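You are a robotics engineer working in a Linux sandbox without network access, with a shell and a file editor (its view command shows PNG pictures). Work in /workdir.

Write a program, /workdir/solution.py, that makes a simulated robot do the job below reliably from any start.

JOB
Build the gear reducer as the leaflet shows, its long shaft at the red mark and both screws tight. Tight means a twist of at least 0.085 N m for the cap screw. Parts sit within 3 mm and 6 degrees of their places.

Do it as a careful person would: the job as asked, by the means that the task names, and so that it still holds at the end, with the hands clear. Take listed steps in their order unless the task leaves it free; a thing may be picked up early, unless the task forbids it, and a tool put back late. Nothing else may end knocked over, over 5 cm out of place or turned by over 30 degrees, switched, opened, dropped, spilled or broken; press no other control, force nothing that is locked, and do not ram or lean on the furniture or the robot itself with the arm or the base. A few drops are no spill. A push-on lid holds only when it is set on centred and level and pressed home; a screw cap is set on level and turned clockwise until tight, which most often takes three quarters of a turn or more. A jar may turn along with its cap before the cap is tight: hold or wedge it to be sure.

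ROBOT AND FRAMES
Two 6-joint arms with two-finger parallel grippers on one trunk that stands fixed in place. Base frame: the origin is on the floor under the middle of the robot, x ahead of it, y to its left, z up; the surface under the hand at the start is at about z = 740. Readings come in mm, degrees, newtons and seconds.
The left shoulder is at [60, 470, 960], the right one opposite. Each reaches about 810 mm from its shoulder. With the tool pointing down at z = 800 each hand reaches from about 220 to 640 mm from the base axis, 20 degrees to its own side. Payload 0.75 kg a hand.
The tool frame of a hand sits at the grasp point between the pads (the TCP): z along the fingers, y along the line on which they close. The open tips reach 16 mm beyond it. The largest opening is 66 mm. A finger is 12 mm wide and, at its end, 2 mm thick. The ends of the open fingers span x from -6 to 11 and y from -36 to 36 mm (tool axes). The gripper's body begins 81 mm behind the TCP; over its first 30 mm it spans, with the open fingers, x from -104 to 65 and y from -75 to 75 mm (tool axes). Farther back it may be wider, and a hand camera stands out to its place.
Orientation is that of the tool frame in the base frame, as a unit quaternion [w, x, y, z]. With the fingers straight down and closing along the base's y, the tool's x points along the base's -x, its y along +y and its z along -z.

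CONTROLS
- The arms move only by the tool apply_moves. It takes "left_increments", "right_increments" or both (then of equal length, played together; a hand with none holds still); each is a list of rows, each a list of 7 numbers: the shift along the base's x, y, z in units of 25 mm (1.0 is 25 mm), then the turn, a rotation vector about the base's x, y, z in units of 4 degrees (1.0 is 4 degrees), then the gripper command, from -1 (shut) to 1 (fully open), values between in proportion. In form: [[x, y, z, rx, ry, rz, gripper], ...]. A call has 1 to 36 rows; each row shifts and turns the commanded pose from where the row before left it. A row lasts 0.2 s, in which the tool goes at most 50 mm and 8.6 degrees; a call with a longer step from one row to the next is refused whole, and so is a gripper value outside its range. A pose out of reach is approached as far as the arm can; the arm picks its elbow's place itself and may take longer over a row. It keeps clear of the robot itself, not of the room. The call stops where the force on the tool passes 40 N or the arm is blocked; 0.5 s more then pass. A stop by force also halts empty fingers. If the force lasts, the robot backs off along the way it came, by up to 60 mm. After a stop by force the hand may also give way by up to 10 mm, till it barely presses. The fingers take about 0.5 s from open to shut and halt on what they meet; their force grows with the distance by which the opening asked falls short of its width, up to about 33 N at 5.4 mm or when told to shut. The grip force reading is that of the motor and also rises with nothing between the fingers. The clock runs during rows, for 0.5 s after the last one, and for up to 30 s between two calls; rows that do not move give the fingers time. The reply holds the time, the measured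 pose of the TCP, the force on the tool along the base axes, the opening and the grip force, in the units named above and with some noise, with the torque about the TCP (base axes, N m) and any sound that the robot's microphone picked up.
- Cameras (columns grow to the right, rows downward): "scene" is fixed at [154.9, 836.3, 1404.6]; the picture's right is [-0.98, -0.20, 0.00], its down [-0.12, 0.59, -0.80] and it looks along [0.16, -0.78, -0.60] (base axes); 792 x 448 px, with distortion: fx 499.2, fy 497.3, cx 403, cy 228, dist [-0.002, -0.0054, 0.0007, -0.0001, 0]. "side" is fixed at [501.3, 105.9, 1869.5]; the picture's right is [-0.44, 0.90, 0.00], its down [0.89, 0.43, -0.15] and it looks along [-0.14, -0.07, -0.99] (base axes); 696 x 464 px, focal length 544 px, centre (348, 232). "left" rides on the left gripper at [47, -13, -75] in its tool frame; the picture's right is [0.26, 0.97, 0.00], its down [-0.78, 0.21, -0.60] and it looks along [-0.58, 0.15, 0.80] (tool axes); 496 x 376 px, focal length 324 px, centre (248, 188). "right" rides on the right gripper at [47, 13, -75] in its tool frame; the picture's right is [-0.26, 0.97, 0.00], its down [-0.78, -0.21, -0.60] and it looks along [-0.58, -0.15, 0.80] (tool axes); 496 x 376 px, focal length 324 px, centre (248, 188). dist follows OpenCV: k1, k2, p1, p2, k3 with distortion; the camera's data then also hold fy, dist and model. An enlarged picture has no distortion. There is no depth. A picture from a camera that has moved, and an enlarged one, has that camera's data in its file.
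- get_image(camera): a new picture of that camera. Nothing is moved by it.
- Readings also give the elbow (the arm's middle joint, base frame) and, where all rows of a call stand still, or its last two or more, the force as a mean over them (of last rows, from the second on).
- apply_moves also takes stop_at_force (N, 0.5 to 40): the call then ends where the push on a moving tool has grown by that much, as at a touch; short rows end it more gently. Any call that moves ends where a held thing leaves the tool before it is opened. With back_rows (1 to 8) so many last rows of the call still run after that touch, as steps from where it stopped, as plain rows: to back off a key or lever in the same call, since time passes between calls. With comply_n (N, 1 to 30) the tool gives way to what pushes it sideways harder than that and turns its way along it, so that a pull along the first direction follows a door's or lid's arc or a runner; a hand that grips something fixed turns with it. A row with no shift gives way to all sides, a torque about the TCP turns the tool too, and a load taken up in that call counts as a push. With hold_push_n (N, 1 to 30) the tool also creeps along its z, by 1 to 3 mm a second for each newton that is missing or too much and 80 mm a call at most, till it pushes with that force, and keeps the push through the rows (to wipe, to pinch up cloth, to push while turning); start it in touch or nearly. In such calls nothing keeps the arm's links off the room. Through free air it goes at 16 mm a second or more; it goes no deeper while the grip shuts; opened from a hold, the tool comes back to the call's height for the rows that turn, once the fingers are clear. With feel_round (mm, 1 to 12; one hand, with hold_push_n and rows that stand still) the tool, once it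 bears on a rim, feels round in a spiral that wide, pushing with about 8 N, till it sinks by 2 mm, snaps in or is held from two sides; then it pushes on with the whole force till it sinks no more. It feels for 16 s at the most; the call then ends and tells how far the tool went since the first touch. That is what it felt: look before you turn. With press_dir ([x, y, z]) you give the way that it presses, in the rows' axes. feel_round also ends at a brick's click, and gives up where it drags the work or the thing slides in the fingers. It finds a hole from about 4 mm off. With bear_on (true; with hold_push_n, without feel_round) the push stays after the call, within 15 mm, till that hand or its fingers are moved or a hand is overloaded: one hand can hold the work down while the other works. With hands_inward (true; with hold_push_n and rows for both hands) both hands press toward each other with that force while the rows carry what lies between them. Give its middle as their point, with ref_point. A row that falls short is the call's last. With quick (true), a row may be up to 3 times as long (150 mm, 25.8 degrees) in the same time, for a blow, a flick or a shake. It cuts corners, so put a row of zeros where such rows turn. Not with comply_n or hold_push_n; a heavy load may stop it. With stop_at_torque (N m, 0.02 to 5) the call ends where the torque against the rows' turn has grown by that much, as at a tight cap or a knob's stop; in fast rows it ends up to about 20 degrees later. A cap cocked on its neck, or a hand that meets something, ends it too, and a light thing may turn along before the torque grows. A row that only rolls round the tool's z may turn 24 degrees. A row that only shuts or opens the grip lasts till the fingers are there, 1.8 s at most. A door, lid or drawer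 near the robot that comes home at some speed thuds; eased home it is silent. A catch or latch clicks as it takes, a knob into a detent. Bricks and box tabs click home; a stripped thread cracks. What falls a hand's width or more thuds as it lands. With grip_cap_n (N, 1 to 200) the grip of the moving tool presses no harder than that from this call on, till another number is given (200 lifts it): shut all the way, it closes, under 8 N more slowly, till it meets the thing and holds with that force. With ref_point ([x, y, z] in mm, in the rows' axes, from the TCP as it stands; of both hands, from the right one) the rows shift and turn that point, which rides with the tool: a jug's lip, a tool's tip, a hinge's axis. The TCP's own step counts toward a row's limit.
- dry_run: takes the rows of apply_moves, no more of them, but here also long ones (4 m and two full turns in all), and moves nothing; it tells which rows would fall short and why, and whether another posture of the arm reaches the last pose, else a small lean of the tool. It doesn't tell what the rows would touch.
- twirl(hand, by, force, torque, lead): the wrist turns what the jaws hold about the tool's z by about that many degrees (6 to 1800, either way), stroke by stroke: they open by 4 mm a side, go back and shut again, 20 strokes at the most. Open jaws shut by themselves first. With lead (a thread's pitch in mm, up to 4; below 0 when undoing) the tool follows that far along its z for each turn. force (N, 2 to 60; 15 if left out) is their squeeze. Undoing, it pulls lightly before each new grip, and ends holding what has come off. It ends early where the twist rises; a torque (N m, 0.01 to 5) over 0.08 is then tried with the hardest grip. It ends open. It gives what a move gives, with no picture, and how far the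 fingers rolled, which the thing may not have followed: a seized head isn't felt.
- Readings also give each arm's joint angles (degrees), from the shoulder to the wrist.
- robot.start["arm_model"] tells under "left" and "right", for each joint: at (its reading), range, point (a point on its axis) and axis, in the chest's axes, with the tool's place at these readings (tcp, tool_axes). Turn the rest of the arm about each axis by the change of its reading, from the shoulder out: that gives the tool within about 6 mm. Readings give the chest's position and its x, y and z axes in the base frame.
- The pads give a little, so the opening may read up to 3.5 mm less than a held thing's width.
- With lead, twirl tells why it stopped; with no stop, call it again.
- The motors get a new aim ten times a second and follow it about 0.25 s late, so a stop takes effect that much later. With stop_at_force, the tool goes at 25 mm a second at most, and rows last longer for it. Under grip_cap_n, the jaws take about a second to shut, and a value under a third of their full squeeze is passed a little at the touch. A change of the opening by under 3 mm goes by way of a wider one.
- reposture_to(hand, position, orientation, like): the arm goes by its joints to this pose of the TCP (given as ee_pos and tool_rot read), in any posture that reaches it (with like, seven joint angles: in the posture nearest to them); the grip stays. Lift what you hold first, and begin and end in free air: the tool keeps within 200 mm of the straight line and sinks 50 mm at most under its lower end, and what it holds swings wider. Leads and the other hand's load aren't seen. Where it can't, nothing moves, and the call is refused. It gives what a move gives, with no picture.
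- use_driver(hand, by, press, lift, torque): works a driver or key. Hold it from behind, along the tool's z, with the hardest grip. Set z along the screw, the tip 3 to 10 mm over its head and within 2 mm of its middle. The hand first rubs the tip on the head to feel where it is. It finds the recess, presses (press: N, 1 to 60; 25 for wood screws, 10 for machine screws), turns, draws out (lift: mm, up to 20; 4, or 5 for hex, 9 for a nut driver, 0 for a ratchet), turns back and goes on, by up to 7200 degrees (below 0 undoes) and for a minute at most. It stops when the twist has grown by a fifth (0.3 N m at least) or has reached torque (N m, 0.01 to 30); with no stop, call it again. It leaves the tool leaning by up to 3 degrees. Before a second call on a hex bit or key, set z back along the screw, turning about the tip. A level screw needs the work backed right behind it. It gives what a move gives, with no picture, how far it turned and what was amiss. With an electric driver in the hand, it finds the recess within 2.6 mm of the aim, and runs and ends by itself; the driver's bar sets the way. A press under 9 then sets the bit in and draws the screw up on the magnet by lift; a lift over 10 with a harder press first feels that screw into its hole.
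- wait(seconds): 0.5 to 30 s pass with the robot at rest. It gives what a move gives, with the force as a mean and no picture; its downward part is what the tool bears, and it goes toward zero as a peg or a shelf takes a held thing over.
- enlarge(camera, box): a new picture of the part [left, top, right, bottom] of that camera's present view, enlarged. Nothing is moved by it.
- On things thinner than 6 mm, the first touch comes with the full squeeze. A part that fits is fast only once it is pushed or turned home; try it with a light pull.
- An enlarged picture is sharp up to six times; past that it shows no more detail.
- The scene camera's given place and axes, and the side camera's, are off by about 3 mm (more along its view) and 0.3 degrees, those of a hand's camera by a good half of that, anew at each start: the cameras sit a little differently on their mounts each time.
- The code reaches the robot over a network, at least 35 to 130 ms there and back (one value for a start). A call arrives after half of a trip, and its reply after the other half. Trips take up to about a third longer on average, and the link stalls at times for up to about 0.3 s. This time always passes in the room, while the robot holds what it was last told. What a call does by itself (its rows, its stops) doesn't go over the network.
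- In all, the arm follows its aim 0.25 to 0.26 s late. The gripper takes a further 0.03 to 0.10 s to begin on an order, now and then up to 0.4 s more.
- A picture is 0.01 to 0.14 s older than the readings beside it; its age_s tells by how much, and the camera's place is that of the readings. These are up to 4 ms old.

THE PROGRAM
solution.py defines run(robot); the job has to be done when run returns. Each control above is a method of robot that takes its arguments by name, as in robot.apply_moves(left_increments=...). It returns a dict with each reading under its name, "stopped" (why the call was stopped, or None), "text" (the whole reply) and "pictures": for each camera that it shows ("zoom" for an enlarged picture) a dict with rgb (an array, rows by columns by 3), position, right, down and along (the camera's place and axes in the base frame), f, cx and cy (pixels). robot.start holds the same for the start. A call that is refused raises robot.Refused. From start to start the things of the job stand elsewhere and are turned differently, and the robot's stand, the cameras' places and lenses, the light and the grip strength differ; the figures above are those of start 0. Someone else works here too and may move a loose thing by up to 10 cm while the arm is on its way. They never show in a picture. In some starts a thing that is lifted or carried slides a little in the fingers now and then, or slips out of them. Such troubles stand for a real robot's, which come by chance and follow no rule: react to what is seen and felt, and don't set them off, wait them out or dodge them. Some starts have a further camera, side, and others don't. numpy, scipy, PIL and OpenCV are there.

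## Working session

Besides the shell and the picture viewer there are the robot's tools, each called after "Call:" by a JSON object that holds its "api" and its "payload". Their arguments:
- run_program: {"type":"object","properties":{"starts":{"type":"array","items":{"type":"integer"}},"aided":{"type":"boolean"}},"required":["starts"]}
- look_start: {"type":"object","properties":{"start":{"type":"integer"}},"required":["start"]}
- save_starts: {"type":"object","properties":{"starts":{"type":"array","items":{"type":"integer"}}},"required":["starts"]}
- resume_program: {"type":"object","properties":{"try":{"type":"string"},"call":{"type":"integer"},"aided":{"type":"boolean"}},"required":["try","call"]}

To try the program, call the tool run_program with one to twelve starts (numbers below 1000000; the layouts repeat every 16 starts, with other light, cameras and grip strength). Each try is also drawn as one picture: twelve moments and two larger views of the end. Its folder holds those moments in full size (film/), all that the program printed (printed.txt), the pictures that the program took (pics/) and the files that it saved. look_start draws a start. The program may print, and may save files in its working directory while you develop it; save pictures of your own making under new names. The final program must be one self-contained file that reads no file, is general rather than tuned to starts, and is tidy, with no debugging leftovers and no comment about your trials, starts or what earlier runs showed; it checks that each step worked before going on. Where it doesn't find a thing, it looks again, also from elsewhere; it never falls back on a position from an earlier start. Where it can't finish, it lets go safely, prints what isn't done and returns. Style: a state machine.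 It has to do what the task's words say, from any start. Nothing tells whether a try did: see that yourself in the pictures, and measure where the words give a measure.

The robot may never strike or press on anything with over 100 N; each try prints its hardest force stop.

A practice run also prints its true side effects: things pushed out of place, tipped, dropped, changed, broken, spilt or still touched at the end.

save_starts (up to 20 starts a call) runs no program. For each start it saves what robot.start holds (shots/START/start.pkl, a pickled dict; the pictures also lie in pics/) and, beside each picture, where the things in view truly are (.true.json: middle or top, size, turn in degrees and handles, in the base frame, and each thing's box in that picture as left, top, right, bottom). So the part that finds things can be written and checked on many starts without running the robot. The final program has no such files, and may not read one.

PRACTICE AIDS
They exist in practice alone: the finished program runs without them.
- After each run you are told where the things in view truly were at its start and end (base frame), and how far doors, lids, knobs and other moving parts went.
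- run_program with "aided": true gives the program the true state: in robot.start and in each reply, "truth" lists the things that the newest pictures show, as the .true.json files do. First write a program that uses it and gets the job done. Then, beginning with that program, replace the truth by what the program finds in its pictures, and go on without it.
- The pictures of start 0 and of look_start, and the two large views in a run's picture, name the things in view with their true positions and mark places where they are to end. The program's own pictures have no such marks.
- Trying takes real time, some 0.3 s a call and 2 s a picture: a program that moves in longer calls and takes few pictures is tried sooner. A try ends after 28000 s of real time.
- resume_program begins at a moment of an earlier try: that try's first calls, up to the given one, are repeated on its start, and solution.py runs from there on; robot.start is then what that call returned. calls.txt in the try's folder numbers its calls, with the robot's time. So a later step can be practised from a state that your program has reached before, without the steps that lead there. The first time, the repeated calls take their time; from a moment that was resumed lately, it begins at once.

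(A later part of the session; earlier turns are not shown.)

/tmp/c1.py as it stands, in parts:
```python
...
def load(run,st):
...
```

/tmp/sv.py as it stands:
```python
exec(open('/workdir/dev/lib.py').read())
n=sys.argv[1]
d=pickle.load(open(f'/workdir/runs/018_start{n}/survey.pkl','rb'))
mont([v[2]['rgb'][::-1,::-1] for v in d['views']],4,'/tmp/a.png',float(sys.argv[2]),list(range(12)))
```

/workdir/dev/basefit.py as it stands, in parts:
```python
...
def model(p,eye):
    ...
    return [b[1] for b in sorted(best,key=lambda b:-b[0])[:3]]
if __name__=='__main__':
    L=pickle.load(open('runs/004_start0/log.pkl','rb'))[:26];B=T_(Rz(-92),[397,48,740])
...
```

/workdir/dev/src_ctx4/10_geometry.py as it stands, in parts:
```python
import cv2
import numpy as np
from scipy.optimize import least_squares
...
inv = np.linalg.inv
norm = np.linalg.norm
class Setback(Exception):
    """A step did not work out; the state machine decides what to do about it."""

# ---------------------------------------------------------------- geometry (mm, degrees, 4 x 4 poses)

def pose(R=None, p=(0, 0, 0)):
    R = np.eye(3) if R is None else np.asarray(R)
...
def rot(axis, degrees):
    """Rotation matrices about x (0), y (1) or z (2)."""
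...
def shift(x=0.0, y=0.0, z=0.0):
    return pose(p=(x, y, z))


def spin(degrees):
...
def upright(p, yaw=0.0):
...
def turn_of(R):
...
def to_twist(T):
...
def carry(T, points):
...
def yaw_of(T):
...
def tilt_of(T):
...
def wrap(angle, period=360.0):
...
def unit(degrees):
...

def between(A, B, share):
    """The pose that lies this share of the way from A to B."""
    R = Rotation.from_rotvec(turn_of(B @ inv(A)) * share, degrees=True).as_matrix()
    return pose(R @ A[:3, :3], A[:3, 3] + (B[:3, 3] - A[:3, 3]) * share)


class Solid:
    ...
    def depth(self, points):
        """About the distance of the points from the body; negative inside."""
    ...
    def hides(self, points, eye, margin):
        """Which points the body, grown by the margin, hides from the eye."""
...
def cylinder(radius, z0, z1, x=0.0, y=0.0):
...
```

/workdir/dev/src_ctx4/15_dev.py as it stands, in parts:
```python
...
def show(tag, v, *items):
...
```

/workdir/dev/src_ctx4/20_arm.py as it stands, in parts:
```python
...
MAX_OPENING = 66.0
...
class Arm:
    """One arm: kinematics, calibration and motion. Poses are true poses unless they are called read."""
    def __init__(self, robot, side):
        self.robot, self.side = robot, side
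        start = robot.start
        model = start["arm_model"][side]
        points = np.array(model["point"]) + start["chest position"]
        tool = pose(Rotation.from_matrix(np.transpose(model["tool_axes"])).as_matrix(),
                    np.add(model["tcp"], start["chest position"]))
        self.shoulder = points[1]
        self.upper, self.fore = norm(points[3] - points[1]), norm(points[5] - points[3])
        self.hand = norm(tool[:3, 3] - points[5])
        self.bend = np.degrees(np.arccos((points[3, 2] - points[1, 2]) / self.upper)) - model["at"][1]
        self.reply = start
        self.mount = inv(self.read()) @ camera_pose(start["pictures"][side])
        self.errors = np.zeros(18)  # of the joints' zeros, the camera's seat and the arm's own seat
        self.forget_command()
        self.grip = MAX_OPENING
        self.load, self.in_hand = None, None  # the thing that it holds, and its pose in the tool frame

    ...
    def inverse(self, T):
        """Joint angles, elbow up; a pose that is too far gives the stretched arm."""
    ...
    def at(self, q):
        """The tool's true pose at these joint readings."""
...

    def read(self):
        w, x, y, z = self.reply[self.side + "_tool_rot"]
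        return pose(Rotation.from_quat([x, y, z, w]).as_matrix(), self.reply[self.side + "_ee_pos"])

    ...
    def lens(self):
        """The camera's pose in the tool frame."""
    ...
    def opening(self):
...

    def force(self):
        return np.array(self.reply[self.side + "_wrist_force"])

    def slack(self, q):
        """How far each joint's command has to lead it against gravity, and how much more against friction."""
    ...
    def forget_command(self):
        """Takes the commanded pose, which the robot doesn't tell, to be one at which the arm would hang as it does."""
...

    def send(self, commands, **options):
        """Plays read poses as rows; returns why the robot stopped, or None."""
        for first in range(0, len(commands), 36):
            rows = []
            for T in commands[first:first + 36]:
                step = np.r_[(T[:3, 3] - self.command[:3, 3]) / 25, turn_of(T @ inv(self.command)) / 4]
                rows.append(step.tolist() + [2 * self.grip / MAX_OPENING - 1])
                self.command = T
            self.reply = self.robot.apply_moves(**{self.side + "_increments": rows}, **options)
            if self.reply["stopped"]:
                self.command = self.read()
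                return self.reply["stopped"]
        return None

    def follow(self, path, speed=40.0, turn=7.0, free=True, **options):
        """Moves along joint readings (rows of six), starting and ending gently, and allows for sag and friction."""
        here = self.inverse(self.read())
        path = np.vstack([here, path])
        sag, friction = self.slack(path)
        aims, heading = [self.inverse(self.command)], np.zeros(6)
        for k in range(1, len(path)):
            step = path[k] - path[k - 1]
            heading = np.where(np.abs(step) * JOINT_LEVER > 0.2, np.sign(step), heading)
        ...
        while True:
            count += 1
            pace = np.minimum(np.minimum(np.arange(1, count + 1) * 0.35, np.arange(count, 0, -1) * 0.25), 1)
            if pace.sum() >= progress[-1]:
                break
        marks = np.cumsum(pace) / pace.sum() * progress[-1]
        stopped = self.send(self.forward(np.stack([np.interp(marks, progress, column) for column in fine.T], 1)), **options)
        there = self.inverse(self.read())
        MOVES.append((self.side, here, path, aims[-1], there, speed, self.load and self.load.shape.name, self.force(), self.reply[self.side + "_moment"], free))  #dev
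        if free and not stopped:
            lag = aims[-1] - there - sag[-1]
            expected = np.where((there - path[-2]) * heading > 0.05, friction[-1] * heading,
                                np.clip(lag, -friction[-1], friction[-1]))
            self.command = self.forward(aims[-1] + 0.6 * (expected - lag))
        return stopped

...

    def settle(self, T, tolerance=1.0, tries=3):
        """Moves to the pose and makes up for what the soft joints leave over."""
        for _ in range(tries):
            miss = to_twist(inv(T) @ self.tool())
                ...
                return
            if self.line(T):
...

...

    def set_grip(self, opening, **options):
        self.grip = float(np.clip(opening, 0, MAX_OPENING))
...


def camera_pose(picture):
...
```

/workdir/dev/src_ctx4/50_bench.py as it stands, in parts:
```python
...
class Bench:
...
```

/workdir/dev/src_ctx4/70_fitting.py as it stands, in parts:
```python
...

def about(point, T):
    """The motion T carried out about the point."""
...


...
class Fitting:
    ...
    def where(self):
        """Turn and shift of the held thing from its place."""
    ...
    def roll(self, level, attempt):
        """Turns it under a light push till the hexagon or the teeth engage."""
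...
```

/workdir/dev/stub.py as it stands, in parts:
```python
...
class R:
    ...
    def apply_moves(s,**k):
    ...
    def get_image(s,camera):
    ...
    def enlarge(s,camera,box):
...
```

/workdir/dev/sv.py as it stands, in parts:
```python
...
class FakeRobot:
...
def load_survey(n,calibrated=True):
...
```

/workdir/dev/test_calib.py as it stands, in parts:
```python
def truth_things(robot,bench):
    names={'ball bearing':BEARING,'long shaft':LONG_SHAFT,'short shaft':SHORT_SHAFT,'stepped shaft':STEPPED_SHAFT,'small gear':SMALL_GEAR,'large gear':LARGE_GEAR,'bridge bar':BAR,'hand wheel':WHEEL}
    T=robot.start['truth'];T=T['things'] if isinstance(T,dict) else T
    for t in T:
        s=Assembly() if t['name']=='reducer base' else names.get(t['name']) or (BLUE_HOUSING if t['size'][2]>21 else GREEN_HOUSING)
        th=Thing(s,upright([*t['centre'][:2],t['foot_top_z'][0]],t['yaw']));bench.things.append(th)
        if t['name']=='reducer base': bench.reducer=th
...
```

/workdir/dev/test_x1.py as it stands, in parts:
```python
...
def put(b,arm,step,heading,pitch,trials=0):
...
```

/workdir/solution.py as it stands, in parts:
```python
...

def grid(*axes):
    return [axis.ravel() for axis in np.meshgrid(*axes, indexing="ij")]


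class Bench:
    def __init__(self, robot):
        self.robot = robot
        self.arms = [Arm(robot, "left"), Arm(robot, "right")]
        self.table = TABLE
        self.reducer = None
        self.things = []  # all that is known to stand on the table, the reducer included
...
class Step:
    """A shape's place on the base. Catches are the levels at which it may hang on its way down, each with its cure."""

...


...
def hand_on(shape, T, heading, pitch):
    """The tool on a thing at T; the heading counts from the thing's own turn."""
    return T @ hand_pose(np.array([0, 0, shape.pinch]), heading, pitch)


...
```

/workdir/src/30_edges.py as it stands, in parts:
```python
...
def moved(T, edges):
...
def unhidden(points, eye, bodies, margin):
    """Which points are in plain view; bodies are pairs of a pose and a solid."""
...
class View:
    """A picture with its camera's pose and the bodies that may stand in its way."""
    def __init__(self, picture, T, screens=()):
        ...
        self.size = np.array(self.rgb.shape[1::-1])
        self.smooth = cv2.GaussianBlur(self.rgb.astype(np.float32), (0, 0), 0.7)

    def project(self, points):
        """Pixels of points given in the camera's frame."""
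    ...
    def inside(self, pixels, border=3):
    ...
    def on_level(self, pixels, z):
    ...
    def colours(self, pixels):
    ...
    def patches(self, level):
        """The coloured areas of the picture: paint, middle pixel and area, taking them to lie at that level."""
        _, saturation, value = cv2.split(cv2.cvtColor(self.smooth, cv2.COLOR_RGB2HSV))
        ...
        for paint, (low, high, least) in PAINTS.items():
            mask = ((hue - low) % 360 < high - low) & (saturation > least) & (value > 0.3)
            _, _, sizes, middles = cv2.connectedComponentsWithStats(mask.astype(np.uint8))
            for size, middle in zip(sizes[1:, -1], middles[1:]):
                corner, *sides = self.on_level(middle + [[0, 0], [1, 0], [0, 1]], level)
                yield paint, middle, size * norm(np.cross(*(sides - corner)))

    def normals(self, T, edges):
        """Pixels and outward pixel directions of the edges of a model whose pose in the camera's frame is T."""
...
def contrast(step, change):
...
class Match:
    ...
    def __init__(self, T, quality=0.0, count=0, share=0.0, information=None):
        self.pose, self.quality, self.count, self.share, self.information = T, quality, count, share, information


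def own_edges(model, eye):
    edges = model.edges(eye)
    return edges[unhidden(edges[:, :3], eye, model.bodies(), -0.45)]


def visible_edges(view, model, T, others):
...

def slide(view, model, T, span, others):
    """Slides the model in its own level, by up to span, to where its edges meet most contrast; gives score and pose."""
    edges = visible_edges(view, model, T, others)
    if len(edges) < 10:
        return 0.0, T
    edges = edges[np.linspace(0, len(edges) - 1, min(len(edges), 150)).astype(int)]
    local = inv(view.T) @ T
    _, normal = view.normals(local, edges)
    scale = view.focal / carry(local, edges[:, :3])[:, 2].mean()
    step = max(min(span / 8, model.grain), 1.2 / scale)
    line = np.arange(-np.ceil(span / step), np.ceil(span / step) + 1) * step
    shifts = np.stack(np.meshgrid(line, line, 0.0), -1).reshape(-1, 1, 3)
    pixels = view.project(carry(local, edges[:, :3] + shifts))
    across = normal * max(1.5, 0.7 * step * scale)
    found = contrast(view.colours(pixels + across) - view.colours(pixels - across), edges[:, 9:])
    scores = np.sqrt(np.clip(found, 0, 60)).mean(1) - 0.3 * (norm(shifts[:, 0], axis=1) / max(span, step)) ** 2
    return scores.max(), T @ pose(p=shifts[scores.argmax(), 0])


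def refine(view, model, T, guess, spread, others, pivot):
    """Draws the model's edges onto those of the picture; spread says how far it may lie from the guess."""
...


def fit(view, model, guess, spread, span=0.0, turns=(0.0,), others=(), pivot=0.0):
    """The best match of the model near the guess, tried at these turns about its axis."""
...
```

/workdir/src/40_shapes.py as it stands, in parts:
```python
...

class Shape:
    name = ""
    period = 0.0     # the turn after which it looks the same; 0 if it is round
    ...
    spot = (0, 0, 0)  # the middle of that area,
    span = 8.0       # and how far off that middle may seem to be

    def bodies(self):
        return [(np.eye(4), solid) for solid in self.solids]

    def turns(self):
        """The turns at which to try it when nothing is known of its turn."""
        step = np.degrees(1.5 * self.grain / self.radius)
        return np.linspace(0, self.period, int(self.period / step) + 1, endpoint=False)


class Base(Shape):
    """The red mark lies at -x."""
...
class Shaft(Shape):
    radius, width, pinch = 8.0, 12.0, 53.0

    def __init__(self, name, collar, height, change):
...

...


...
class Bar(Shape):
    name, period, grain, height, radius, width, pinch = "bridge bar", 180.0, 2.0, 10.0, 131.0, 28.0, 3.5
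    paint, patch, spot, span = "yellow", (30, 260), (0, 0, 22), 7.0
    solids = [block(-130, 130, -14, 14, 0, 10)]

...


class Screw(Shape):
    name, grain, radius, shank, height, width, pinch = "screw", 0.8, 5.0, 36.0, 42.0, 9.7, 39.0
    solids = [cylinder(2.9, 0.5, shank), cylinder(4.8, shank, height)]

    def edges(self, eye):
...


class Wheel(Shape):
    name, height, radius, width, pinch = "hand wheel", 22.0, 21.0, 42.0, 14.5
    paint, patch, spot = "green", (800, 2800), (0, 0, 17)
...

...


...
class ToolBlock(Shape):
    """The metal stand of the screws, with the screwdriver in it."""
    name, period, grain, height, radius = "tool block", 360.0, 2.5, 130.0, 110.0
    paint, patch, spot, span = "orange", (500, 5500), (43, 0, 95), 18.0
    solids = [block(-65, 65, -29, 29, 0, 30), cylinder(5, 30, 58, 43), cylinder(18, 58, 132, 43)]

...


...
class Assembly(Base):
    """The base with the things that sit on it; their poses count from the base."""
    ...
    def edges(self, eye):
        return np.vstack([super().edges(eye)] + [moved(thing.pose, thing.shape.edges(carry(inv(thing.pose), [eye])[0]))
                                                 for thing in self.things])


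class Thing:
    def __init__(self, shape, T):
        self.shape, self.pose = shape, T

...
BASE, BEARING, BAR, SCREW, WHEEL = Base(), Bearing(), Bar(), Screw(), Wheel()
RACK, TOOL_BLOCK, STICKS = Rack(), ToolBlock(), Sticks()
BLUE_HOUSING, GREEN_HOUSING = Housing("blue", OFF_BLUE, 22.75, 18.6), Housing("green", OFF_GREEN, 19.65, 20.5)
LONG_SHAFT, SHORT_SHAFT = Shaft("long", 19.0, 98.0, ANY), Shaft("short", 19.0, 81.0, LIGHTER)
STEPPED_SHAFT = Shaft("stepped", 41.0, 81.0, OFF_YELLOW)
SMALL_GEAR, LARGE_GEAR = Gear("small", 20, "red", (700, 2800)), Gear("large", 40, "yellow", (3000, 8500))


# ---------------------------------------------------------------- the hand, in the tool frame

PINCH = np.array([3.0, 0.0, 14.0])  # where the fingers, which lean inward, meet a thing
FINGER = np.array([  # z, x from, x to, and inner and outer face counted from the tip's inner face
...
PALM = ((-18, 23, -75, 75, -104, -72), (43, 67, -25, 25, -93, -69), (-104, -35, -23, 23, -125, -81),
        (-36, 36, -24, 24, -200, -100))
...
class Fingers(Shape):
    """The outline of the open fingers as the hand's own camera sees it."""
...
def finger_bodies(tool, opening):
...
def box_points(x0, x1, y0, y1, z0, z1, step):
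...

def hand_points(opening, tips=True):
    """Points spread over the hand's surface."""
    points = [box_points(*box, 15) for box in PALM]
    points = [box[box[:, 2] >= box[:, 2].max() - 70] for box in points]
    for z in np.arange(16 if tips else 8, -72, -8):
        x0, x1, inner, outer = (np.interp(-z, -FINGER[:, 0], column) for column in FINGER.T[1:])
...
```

```bash
cd /workdir; cat > /tmp/d.py <<'E'
exec(open('/workdir/dev/sv.py').read())
for n in range(32):
    class R: start=pickle.load(open(f'/workdir/shots/{n}/start.pkl','rb'))
    b=Bench(R);print(n,*[(a.shoulder.round(1).tolist(),round(float(a.upper),1),round(float(a.fore),1),round(float(a.hand),1),round(float(a.bend),2)) for a in b.arms],b.arms[1].mount[:3,3]) if n<16 or n==27 else 0
b,V,d=load_survey(75);print([m[:3,3] for m in d['mounts']]);print(R.start['arm_model']['right'],R.start['right_joint angles'])
for k in (4,10): 
    a=V[k].arm;print(V[k].joints,a.inverse(camera_pose(d['views'][k][2])@inv(a.mount)))
E
python3 /tmp/d.py
```

```text
0 ([60.1, 470.0, 960.0], 305.9, 299.9, 199.7, 11.23) ([60.1, -470.0, 960.0], 305.9, 299.9, 199.7, 11.24) [ 47.33  12.12 -76.1 ]
1 ([60.0, 470.0, 959.8], 305.9, 300.0, 199.7, 11.23) ([60.0, -470.0, 959.8], 305.8, 300.0, 199.7, 11.23) [ 46.58  12.21 -76.4 ]
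2 ([60.0, 470.0, 960.1], 305.9, 300.0, 199.7, 11.23) ([60.0, -470.0, 960.1], 305.9, 299.9, 199.8, 11.24) [ 47.74  12.17 -76.37]
3 ([60.1, 469.8, 959.9], 305.8, 300.1, 199.8, 11.22) ([60.1, -470.2, 959.9], 305.8, 299.9, 199.7, 11.23) [ 47.54  11.88 -76.08]
4 ([60.1, 470.0, 960.1], 305.8, 299.9, 199.7, 11.23) ([60.1, -470.0, 960.1], 305.8, 300.0, 199.7, 11.23) [ 46.31  12.82 -75.83]
5 ([60.2, 469.9, 960.1], 305.9, 300.0, 199.7, 11.23) ([60.2, -470.1, 960.1], 305.9, 300.0, 199.7, 11.23) [ 47.89  12.37 -76.08]
6 ([59.9, 469.9, 960.1], 305.8, 300.0, 199.7, 11.23) ([59.9, -470.1, 960.1], 305.9, 300.0, 199.7, 11.22) [ 47.06  11.62 -76.29]
7 ([60.1, 469.9, 960.0], 305.8, 300.0, 199.7, 11.23) ([60.1, -470.1, 960.0], 305.9, 300.0, 199.7, 11.23) [ 47.59  13.54 -76.12]
8 ([59.9, 470.0, 960.0], 305.8, 300.0, 199.7, 11.23) ([59.9, -470.0, 960.0], 305.8, 300.0, 199.8, 11.23) [ 48.01  13.02 -76.31]
9 ([60.3, 470.0, 960.1], 305.8, 300.1, 199.7, 11.21) ([60.3, -470.0, 960.1], 305.8, 300.0, 199.7, 11.23) [ 47.81  12.94 -76.15]
10 ([60.1, 470.0, 960.1], 305.8, 300.1, 199.7, 11.22) ([60.1, -470.0, 960.1], 305.9, 299.9, 199.7, 11.23) [ 46.71  11.77 -75.98]
11 ([60.1, 469.9, 960.1], 305.9, 300.0, 199.7, 11.22) ([60.1, -470.1, 960.1], 305.8, 300.0, 199.7, 11.22) [ 46.84  11.73 -76.31]
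12 ([60.0, 469.9, 960.1], 305.9, 299.9, 199.7, 11.23) ([60.0, -470.1, 960.1], 305.8, 300.0, 199.7, 11.22) [ 47.71  13.23 -76.16]
13 ([60.0, 469.9, 960.1], 305.9, 300.0, 199.7, 11.22) ([60.0, -470.1, 960.1], 305.9, 300.0, 199.7, 11.22) [ 47.45  13.03 -75.81]
14 ([59.9, 470.2, 959.9], 305.9, 300.0, 199.7, 11.22) ([59.9, -469.8, 959.9], 305.8, 300.0, 199.7, 11.23) [ 47.11  13.22 -76.27]
15 ([60.0, 469.8, 959.9], 305.9, 300.1, 199.7, 11.21) ([60.0, -470.2, 959.9], 305.9, 300.0, 199.8, 11.23) [ 46.69  11.46 -76.16]
27 ([60.0, 469.9, 960.1], 305.8, 300.0, 199.8, 11.22) ([60.0, -470.1, 960.1], 305.8, 299.9, 199.7, 11.23) [ 48.14  12.64 -76.2 ]
[array([ 47.62, -12.24, -74.8 ]), array([ 47.21,  11.9 , -75.79])]
{'at': [60.33, 14.06, 0.0, 69.56, 0.01, 97.33, 60.21], 'range': [[-175.0, 175.0], [-104.0, 70.0], [0.0, 0.0], [2.0, 178.0], [-175.0, 175.0], [-105.0, 126.0], [-175.0, 175.0]], 'point': [[60.0, -470.0, -48.0], [60.0, -470.0, 0.0], [60.0, -470.0, 0.0], [124.7, -356.5, 276.6], [223.1, -183.8, 298.8], [272.2, -97.4, 309.9], [271.4, -98.9, 205.2]], 'axis': [[0.0, 0.0, 1.0], [-0.8689, 0.495, 0.0], [0.0, 0.0, 0.0], [-0.8689, 0.495, 0.0], [0.4919, 0.8635, 0.1111], [-0.8689, 0.495, 0.0001], [-0.0083, -0.0144, -0.9999]], 'slides': [False, False, False, False, False, False, False], 'tcp': [270.7, -100.3, 110.2], 'tool_axes': [[-1.0, -0.0012, 0.0075], [-0.0013, 0.9999, -0.0144], [-0.0075, -0.0144, -0.9999]]} [60.3, 14.1, 0.0, 69.6, 0.0, 97.3, 60.2]
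[-57.69  20.18  74.96  -1.3  100.05   2.4 ] [-57.66  20.14  75.06  -1.3   99.99   2.43]
[58.   15.25 80.46  0.14 98.82  2.81] [58.01 19.48 76.2   0.15 98.86  2.82]
```

```bash
cd /workdir; python3 - <<'E'
import re
def sub(f,a,b,n=1):
    s=open(f).read();assert s.count(a)>=1,(f,a);open(f,'w').write(s.replace(a,b))
f='src/20_arm.py'
sub(f,'''        self.bend = np.degrees(np.arccos((points[3, 2] - points[1, 2]) / self.upper)) - model["at"][1]
''','''        ahead, _, up = rot(2, -model["at"][0]) @ (points[3] - points[1])
        self.bend = np.degrees(np.arctan2(ahead, up)) - model["at"][1]
''')
sub(f,'''    def read(self):''','''    def bearing(self, points):
        """The direction in which points lie from the shoulder."""
        return np.degrees(np.arctan2(points[..., 1] - self.shoulder[1], points[..., 0] - self.shoulder[0]))

    def read(self):''')
sub(f,'''    def force(self):
        return np.array(self.reply[self.side + "_wrist_force"])

''','''    def force(self): return np.array(self.reply[self.side + "_wrist_force"])  #dev
    def held(self):
        """The load where it is now."""
        return Thing(self.load, self.tool() @ self.in_hand)

''')
sub(f,'''# the thing that it holds, and its pose in the tool frame''','''# the shape that it holds, and its pose in the tool frame''')
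s=open(f).read()
a=s.index('    def send(self');b=s.index('    def follow(self')
s=s[:a]+'''    def send(self, commands, **options):
        """Plays read poses as rows; returns why the robot stopped, or None."""
        stopped = None
        for first in range(0, len(commands), 36):
            rows, before = [], self.command
            for T in commands[first:first + 36]:
                step = np.r_[(T[:3, 3] - before[:3, 3]) / 25, turn_of(T @ inv(before)) / 4]
                rows.append(step.tolist() + [2 * self.grip / MAX_OPENING - 1])
                before = T
            self.reply = self.robot.apply_moves(**{self.side + "_increments": rows}, **options)
            stopped = self.reply["stopped"]
            self.command = self.read() if stopped else before
            if stopped:
                break
        if self.load and self.opening() < 0.6 * self.load.width - 2:
            shape, self.load = self.load, None
            raise Lost(shape, self.tool()[:3, 3], "slipped from the fingers")
        return stopped

'''+s[b:]
s=s.replace("self.load and self.load.shape.name","self.load and self.load.name")
a=s.index('    def settle(self');b=s.index('    def set_grip')
s=s[:a]+'''    def lift(self, height, speed=10.0, **options):
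        """Moves straight up, as far as the arm's reach allows."""
        tools = shift(z=np.linspace(0, height, 9)) @ self.tool()
        ease = self.ease(tools)
        return self.line(tools[ease > min(ease[0], 0) - 4][-1], speed, **options)

    def settle(self, T, tolerance=1.0, speed=20.0):
        """Moves to the pose and makes up for what the soft joints leave over."""
        for attempt in range(4):
            miss = to_twist(inv(T) @ self.tool())
            if norm(miss[3:]) < tolerance and norm(miss[:3]) < max(tolerance, 0.8):
                return
            if (attempt and norm(miss[3:]) > 12 - 2 * attempt) or (attempt < 3 and self.line(T, speed)):
                raise Setback("the %s hand met something on its way" % self.side)

    def press(self, motions, force, **options):
        """Bears down with the force while the tool makes these motions, given in the base frame."""
        stopped = self.send([motion @ self.command for motion in motions], hold_push_n=force, press_dir=[0, 0, -1], **options)
        self.forget_command()
        self.command = shift(z=-3 if stopped else -7) @ self.command

'''+s[b:]
open(f,'w').write(s)

f='src/10_geometry.py'
sub(f,'''    return pose(p=(x, y, z))''','''    return pose(p=np.stack(np.broadcast_arrays(x, y, z), -1))''')
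sub(f,'''

# ---------------------------------------------------------------- geometry''','''

class Lost(Setback):
    """A thing isn't where it was taken to be."""

    def __init__(self, shape, point, why):
        super().__init__("the %s %s" % (shape.name, why))
        self.point = point


class Jam(Setback):
    """A held thing didn't go into its place."""


# ---------------------------------------------------------------- geometry''')
sub(f,'''def between(A, B, share):''','''def grid(*axes):
    return [axis.ravel() for axis in np.meshgrid(*axes, indexing="ij")]


def about(point, T):
    """The motion T carried out about the point."""
    return pose(p=point) @ T @ pose(p=-np.asarray(point))


def between(A, B, share):''')

f='src/30_edges.py'
s=open(f).read()
a=s.index('def slide(view');b=s.index('def refine(')
s=s[:a]+'''def slide(view, model, T, span, others):
    """Slides the model over the table, by up to span, to where its edges meet most contrast; gives score and pose."""
    edges = visible_edges(view, model, T, others)
    if len(edges) < 10:
        return 0.0, T
    edges = edges[np.linspace(0, len(edges) - 1, min(len(edges), 100)).astype(int)]
    local = inv(view.T) @ T
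    points, (_, normal) = carry(local, edges[:, :3]), view.normals(local, edges)
    scale = view.focal / points[:, 2].mean()
    step = max(min(span / 8, model.grain), 1.2 / scale, span / 25)
    line = np.arange(-np.ceil(span / step), np.ceil(span / step) + 1) * step
    shifts = np.column_stack(grid(line, line, [0.0]))
    pixels = view.project(points + (shifts @ view.T[:3, :3])[:, None])
    across = normal * max(1.5, 0.7 * step * scale)
    found = contrast(view.colours(pixels + across) - view.colours(pixels - across), edges[:, 9:])
    scores = np.sqrt(np.clip(found, 0, 60)).mean(1) - 0.3 * (norm(shifts, axis=1) / max(span, step)) ** 2
    return scores.max() * min(1, len(edges) / 40) ** 0.5, pose(p=shifts[scores.argmax()]) @ T


'''+s[b:]
a=s.index('def fit(view')
s=s[:a]+'''def fit(view, model, guesses, spread, span=0.0, others=(), pivot=0.0):
    """The best match of the model near the guess, or near any of several."""
    others = list(others)
    starts = [slide(view, model, guess, span, others) + (guess,) for guess in np.reshape(guesses, (-1, 4, 4))]
    starts.sort(key=lambda start: -start[0])
    return max((refine(view, model, T, guess, spread, others, pivot) for _, T, guess in starts[:3]),
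               key=lambda match: match.quality * np.sqrt(match.count))
'''
s=s.replace('''            mask = ((hue - low) % 360 < high - low) & (saturation > least) & (value > 0.3)
            _, _, sizes, middles = cv2.connectedComponentsWithStats(mask.astype(np.uint8))
            for size, middle in zip(sizes[1:, -1], middles[1:]):
                corner, *sides = self.on_level(middle + [[0, 0], [1, 0], [0, 1]], level)
                yield paint, middle, size * norm(np.cross(*(sides - corner)))
''','''            yield from self.areas(paint, ((hue - low) % 360 < high - low) & (saturation > least) & (value > 0.3), level)
        odd = np.abs(self.smooth - cv2.medianBlur(self.rgb, 45)).max(-1) > 0.13 * grey.mean()
        yield from self.areas("odd", cv2.morphologyEx(odd.astype(np.uint8), cv2.MORPH_CLOSE, np.ones((5, 5))), level)

    def areas(self, paint, mask, level):
        _, _, sizes, middles = cv2.connectedComponentsWithStats(mask.astype(np.uint8))
        for size, middle in zip(sizes[1:, -1], middles[1:]):
            corner, *sides = self.on_level(middle + [[0, 0], [1, 0], [0, 1]], level)
            yield size * norm(np.cross(*(sides - corner))), paint, middle
''')
s=s.replace('''"""The coloured areas of the picture: paint, middle pixel and area, taking them to lie at that level."""''','''"""The coloured parts of the picture, and those that stand out from the table: area on the level, paint, middle."""''')
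open(f,'w').write(s)

f='src/40_shapes.py'
sub(f,'''    span = 8.0       # and how far off that middle may seem to be
''','''    span = 8.0       # and how far off that middle may seem to be
    rests = [np.eye(4)]  # the ways in which it can rest on a level
''')
sub(f,'''    def turns(self):
        """The turns at which to try it when nothing is known of its turn."""
        step = np.degrees(1.5 * self.grain / self.radius)
        return np.linspace(0, self.period, int(self.period / step) + 1, endpoint=False)
''','''    def turns(self, T):
        """The turns about the vertical at which to try it, resting like T, when nothing is known of its turn."""
        period, radius = (self.period, self.radius) if tilt_of(T) < 45 else (360, max(self.radius, self.height / 2))
        count = int(period / np.degrees(1.8 * self.grain / radius)) + 1
        return (np.arange(count) - count // 2) * period / count
''')
sub(f,'''class Shape:
''','''def lying(angle, height):
    return pose(rot(1, angle), (0, 0, height))


class Shape:
''')
sub(f,'''    radius, width, pinch = 8.0, 12.0, 53.0
''','''    radius, width, pinch, paint, patch, spot, span = 8.0, 12.0, 53.0, "odd", (300, 2200), (0, 0, 42), 14.0
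    rests = [np.eye(4), lying(92, 8.6)]
''')
sub(f,'''    solids = [cylinder(2.9, 0.5, shank), cylinder(4.8, shank, height)]
''','''    paint, patch, spot = "odd", (100, 650), (0, 0, 24)
    rests = [np.eye(4), lying(86.8, 2.8)]
    solids = [cylinder(2.9, 0.5, shank), cylinder(4.8, shank, height)]
''')
sub(f,'''(30, 260), (0, 0, 22), 7.0
''','''(50, 300), (0, 0, 10), 7.0
    rests = [shift(z=11)]
''')
sub(f,'''cylinder(5, 30, 58, 43), cylinder(18, 58, 132, 43)]''','''cylinder(18, 30, 132, 43)]''')
sub(f,'''class Thing:
''','''    def axis(self, along):
        """How far the last thing that was seated there is off its place."""
        offsets = [thing.pose[:2, 3] - [along, 0] for thing in self.things if abs(thing.pose[0, 3] - along) < 9]
        return np.clip(offsets[-1], -1.2, 1.2) if offsets else np.zeros(2)


class Thing:
''')
sub(f,'''for thing in self.things])


    def axis''','''for thing in self.things])

    def axis''')
sub(f,'''"yellow", (3000, 8500))
''','''"yellow", (3000, 8500))
COMES_WITH = {  # what is found along with a shape, and where
    RACK: [(shape, shift(x, 0, 6)) for shape, x in zip((STEPPED_SHAFT, LONG_SHAFT, SHORT_SHAFT), Base.seats)],
    TOOL_BLOCK: [(SCREW, shift(x, 0, 4)) for x in (-43, -9)],
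    BAR: [(STICKS, shift(z=-12))]}
''')
E
cat > src/50_bench.py <<'E'


# ---------------------------------------------------------------- what is known of the bench, and moving over it

DOWN = np.diag([-1.0, 1.0, -1.0])
TABLE = 740.0  # about; the calibration finds it
LOOSELY = (6, 6, 90, 60, 60, 40)  # how far a fit may turn (degrees) and shift (mm) from its guess
ERROR_SPREAD = np.array([1.5] * 3 + [2.5] * 3 + [0.2] * 3 + [1.5] * 3 + [0.5, 0.5, 0.1, 5, 5, 2])  # of Arm.errors


def hand_pose(point, heading, pitch, lean=0.0):
    """The tool with its pinch at the point, its camera looking toward heading and its fingers pitched that way."""
    R = rot(2, heading) @ rot(0, lean) @ rot(1, -np.asarray(pitch)) @ DOWN
    pinch = PINCH + np.clip(np.asarray(pitch)[..., None] / 10, -3.5, 3.5) * [1, 0, 0]  # toward the pads' lower corner
    return pose(R, point - (R @ pinch[..., None])[..., 0])


def surroundings(thing, margin):
    """Points round a thing, for an enlarged picture of it."""
    corners = np.vstack([carry(T, solid.corners) for T, solid in thing.bodies()])
    return np.vstack([corners + step for step in np.c_[margin * unit([0, 90, 180, 270]), np.zeros(4)]])


class Bench:
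    def __init__(self, robot):
        self.robot = robot
        self.arms = [Arm(robot, "left"), Arm(robot, "right")]
        self.table = TABLE
        self.reducer = Thing(Assembly(), np.eye(4))
        self.things = []  # all that is known to stand on the table, the reducer included
        self.area = np.zeros((0, 2))  # points that are known to lie on the table
        self.fingers = {}

    def bodies(self, without=None):
        return [body for thing in self.things if thing is not without for body in thing.bodies()]

    def all_of(self, shape):
        return [thing for thing in self.things if thing.shape is shape]

    def support(self, point, without=None):
        """The level of what lies under the point."""
        tops = [carry(T, solid.corners)[:, 2].max() for T, solid in self.bodies(without)
                if solid.hides(carry(inv(T), [[*point[:2], self.table]]), carry(inv(T), [[*point[:2], 2000]])[0], 0)[0]]
        return max([self.table] + [top for top in tops if top < point[2] + 12])

    # ---- looking

    def view_from(self, arm, tool, picture=None):
        """What the arm's camera shows with the tool there; without a picture, only its geometry is of use."""
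        view = View(picture or self.robot.start["pictures"][arm.side], tool @ arm.lens(), finger_bodies(tool, arm.opening()))
        view.tool = tool
        return view

    def look(self, arm, points=None):
        """A picture from the arm's camera, enlarged round the points if there are any."""
        if points is None:
            picture = self.robot.get_image(camera=arm.side)["pictures"][arm.side]
        else:
            whole = self.view_from(arm, arm.tool())
            pixels = np.clip(whole.pixels(points), 0, whole.size)
            half = whole.size * np.clip(((pixels.max(0) - pixels.min(0)) / whole.size).max(), 1 / 6, 1) / 2
            middle = np.clip((pixels.max(0) + pixels.min(0)) / 2, half, whole.size - half)
            box = np.r_[middle - half, middle + half].round(1).tolist()
            picture = self.robot.enlarge(camera=arm.side, box=box)["pictures"]["zoom"]
        return self.view_from(arm, arm.at(arm.inverse(camera_pose(picture) @ inv(arm.mount))), picture)

    def measure_fingers(self, arm, picture):
        """Measures, in a whole picture, where the camera sits with respect to the open fingers."""
        match = fit(View(picture, arm.mount), Fingers(), np.eye(4), (0.15, 0.15, 0.15, 2, 2, 2), 4)
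        if match.quality > 0.8:
            self.fingers[arm] = inv(arm.mount) @ match.pose, match.weights([0.1] * 3 + [0.15] * 3)
            arm.errors[6:12] = to_twist(inv(arm.mount) @ inv(match.pose) @ arm.mount)

    def calibrate(self, sightings):
        """Finds the joints' zeros, the cameras' seats, the table's height and the base's pose; gives what is left over.

        A sighting is the arm's number, its joint readings, the base's pose in the camera's frame and the weights of that."""
        sides, joints, seen, weights = (np.array(column) for column in zip(*sightings))

        def places(x):
            found = np.zeros_like(seen)
            for k, arm in enumerate(self.arms):
                arm.errors, own = x[18 * k:18 * k + 18], sides == k
                found[own] = arm.at(joints[own]) @ arm.lens() @ seen[own]
            return found

        def misses(x):
            bases = weights @ to_twist(inv(upright(x[36:39], x[39])) @ places(x))[..., None]
            seats = [weight @ to_twist(arm.lens() @ fingers) for arm, (fingers, weight) in self.fingers.items()]
            return np.r_[x[:36] / np.tile(ERROR_SPREAD, 2), (x[38] - TABLE) / 2, np.ravel(seats), bases.ravel()]

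        x = np.concatenate([arm.errors for arm in self.arms])
        first = places(x)[0]
        x = least_squares(misses, np.r_[x, first[:2, 3], self.table, yaw_of(first)], loss="soft_l1", f_scale=2.0, ftol=1e-4).x
        self.table, self.reducer.pose = x[38], upright(x[36:39], x[39])
        return np.sqrt(np.mean(misses(x)[37:] ** 2))

    # ---- moving

    def clearance(self, tools, points, limit=40.0, without=None):
        """For each tool pose, how near the points (tool frame) come to the table or to a thing."""
        world = carry(tools, points).reshape(-1, 3)
        nearest = np.minimum(world[:, 2] - self.table, limit)
        for thing in self.things if len(world) else []:
            corners = surroundings(thing, limit)
            around = within(world, corners.min(0), corners.max(0) + limit)
            for T, solid in thing.bodies() if len(around) and thing is not without else []:
                corners = carry(T, solid.corners)
                near = around[within(world[around], corners.min(0) - limit, corners.max(0) + limit)]
                nearest[near] = np.minimum(nearest[near], solid.depth(carry(inv(T), world[near])))
        return nearest.reshape(len(tools), len(points)).min(-1)

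    def moving_points(self, arm):
        points = hand_points(max(arm.opening(), arm.grip))
        if arm.load:
            points = np.vstack([points] + [carry(arm.in_hand, solid.corners * [k, 1, 1])
                                           for solid in arm.load.solids for k in np.linspace(0, 1, 8)])
        return points

    def travel(self, arm, goal):
        """Takes the tool to the goal, in an arch as high as it takes to pass over the things."""
        start, end = arm.joints(arm.tool()), arm.joints(goal)
        share = np.linspace(0, 1, 25)[:, None]
        level = arm.at(start + (end - start) * share)
        points = self.moving_points(arm)
        ends = self.clearance(level[[0, -1]], points)
        along = np.r_[0, np.cumsum(norm(np.diff(level[:, :3, 3], axis=0), axis=1))]
        wanted = np.minimum(25, np.minimum(ends[0] - 1 + along / 3, ends[1] - 1 + (along[-1] - along) / 3))
        options = []
        for top in self.table + np.arange(0, 300, 25):
            tools = level.copy()
            tools[:, 2, 3] = np.maximum(tools[:, 2, 3], top)
            path = arm.joints(tools)
            path[:, 2] = np.maximum(path[:, 2], min(start[2], end[2], 24))
            spare = (self.clearance(arm.at(path), points, 26) - wanted).min()
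            options.append((min(spare, 0), -top, path))
            if spare >= 0:
                break
        path = max(options, key=lambda option: option[:2])[2]
        rise, fall = (np.linspace(a, b, 5) for a, b in ((start, path[0]), (path[-1], end)))
        if max(o[0] for o in options) < -2: say("   tight travel", arm.side, goal[:3, 3], max(o[:2] for o in options))  #dev
        if arm.follow(np.vstack([rise[1:], path[1:], fall[1:]]), 25.0 if arm.load else 35.0):
            raise Setback("the %s hand was stopped on its way" % arm.side)

    def park(self, arm):
        """Takes the arm out to its own side, high over the table."""
        goal = hand_pose(np.r_[arm.shoulder[0] + 300, arm.shoulder[1] * 1.1, self.table + 240], 0, 0)
        if norm(arm.tool()[:3, 3] - goal[:3, 3]) > 40:
            self.travel(arm, goal)

    def make_way_for(self, arm):
        for other in self.arms:
            if other is not arm:
                self.park(other)

    def viewpoints(self, arm, point, distances, pitches, turns, leans=(0,), room=30.0):
        """The tool poses, of those asked for, from which the camera sees the point over the fingers and the hand is free."""
        distance, pitch, turn, lean = grid(distances, pitches, turns, leans)
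        tools = hand_pose(np.zeros(3), arm.bearing(point) + turn, pitch, lean)
        sight = arm.mount[:3, 3] + (arm.mount[:3, :3] @ [0, -0.25, 0.97]) * distance[:, None]
        tools[:, :3, 3] = point - (tools[:, :3, :3] @ sight[..., None])[..., 0]
        tools = tools[arm.ease(tools) > 5]
        return tools[self.clearance(tools, self.moving_points(arm), room + 1) > room]
E
python3 - <<'E'
def sub(f,a,b,n=1):
    s=open(f).read();assert s.count(a)>=1,(f,a);open(f,'w').write(s.replace(a,b))
f='/workdir/src/10_geometry.py'
sub(f,'''def about(point, T):''','''def within(points, low, high):
    """The indices of the points that lie in the box."""
    found = np.flatnonzero(points[:, 2] < high[2])
    return found[((points[found] > low) & (points[found] < high)).all(1)]


def about(point, T):''')
sub(f,'import cv2\n','from collections import Counter\nfrom functools import cached_property, lru_cache\n\nimport cv2\n')
f='/workdir/src/30_edges.py'
sub(f,'''        self.smooth = cv2.GaussianBlur(self.rgb.astype(np.float32), (0, 0), 0.7)
''','''
    @cached_property
    def smooth(self):
        return cv2.GaussianBlur(self.rgb.astype(np.float32), (0, 0), 0.7)
''')
sub(f,'''share, information


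def own''','''share, information

    def weights(self, slack):
        """Weights for a miss from this pose, allowing for some slack in the model."""
        return inv(np.linalg.cholesky(inv(self.information + 1e-4 * np.eye(6)) + np.diag(slack) ** 2))


def own''')
sub('/workdir/src/40_shapes.py','''def hand_points(opening, tips=True):
    """Points spread over the hand's surface."""
    points = [box_points(*box, 15) for box in PALM]
    points = [box[box[:, 2] >= box[:, 2].max() - 70] for box in points]
''','''@lru_cache(16)
def hand_points(opening, tips=True):
    """Points spread over the hand's surface."""
    points = [box_points(*box, 15) for box in PALM]
    points = [box[box[:, 2] >= box[:, 2].max() - 70] for box in points]
''')
E
cat > src/55_finding.py <<'E'


# ---------------------------------------------------------------- finding things

STANDING = (1, 1, 90, 20, 20, 4)
LYING = (8, 8, 8, 10, 10, 10)
NOTICED = (BEARING, BLUE_HOUSING, GREEN_HOUSING, SMALL_GEAR, LARGE_GEAR, WHEEL)  # even where they aren't looked for


def is_upright(T):
    return tilt_of(T) < 45


def middle_of(thing):
    return carry(thing.pose, [[0, 0, thing.shape.height / 2]])[0]


def identify(bench, arm, view, shapes, pixel):
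    """The thing, of one of these shapes, that shows as a patch at the pixel; or None."""
    spread = STANDING if bench.things else LOOSELY
    found = []
    for shape in shapes:
        for rest in shape.rests:
            spot = carry(rest, [shape.spot])[0]
            guesses = upright(view.on_level(pixel, bench.table + spot[2]), shape.turns(rest)) @ pose(p=-spot) @ rest
            found.append((fit(view, shape, guesses, spread if is_upright(rest) else LYING, shape.span), shape))
    confirmed = []
    for rough, shape in found:
        if rough.quality > 0.4 and rough.share > 0.35:
            close = bench.look(arm, surroundings(Thing(shape, rough.pose), 12))
            match = fit(close, shape, rough.pose, spread if is_upright(rough.pose) else LYING, 4)
            match = fit(close, shape, match.pose, spread if is_upright(rough.pose) else LYING)
            say("  identify", shape.name, rough.quality, rough.share, match.quality, match.share, match.pose[:3, 3], yaw_of(match.pose), tilt_of(match.pose), show(shape.name, close, (shape, match.pose, ())))  #dev
            if match.quality > 0.6 and match.share > (0.7 if shape is BAR else 0.5):
                confirmed.append((match.count, Thing(shape, match.pose)))
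    return max(confirmed, key=lambda entry: entry[0])[1] if confirmed else None


def set_on_support(bench, thing, eye):
    """Moves a thing that was just seen along the line of sight, till it rests on what lies under it."""
    T = thing.pose
    if is_upright(T):
        level = bench.support(T[:3, 3], thing)
        if thing.shape is BAR and T[2, 3] > level + 6:
            level += STICKS.height
        thing.pose = upright(eye + (T[:3, 3] - eye) * (level - eye[2]) / (T[2, 3] - eye[2]), yaw_of(T))


def register(bench, thing, wanted):
    """Enters a thing that was found: as a new one if one is missing, else as a known one that has been moved."""
    def distance(other):
        return norm(middle_of(other) - middle_of(thing))

    twin = min(bench.all_of(thing.shape), key=distance, default=None)
    if twin and distance(twin) < (15 if thing.shape in wanted else 125):
        twin.pose = thing.pose
    elif thing.shape is BASE:
        bench.reducer.pose = thing.pose
        bench.things.append(bench.reducer)
    elif thing.shape in wanted:
        bench.things.append(thing)
        if not len(bench.area):
            bench.things += [Thing(shape, thing.pose @ T) for shape, T in COMES_WITH.get(thing.shape, [])]


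def notice(bench, arm, missing):
    """Takes a picture and enters what it shows and isn't known yet; missing tells which shapes are looked for."""
    view = bench.look(arm)
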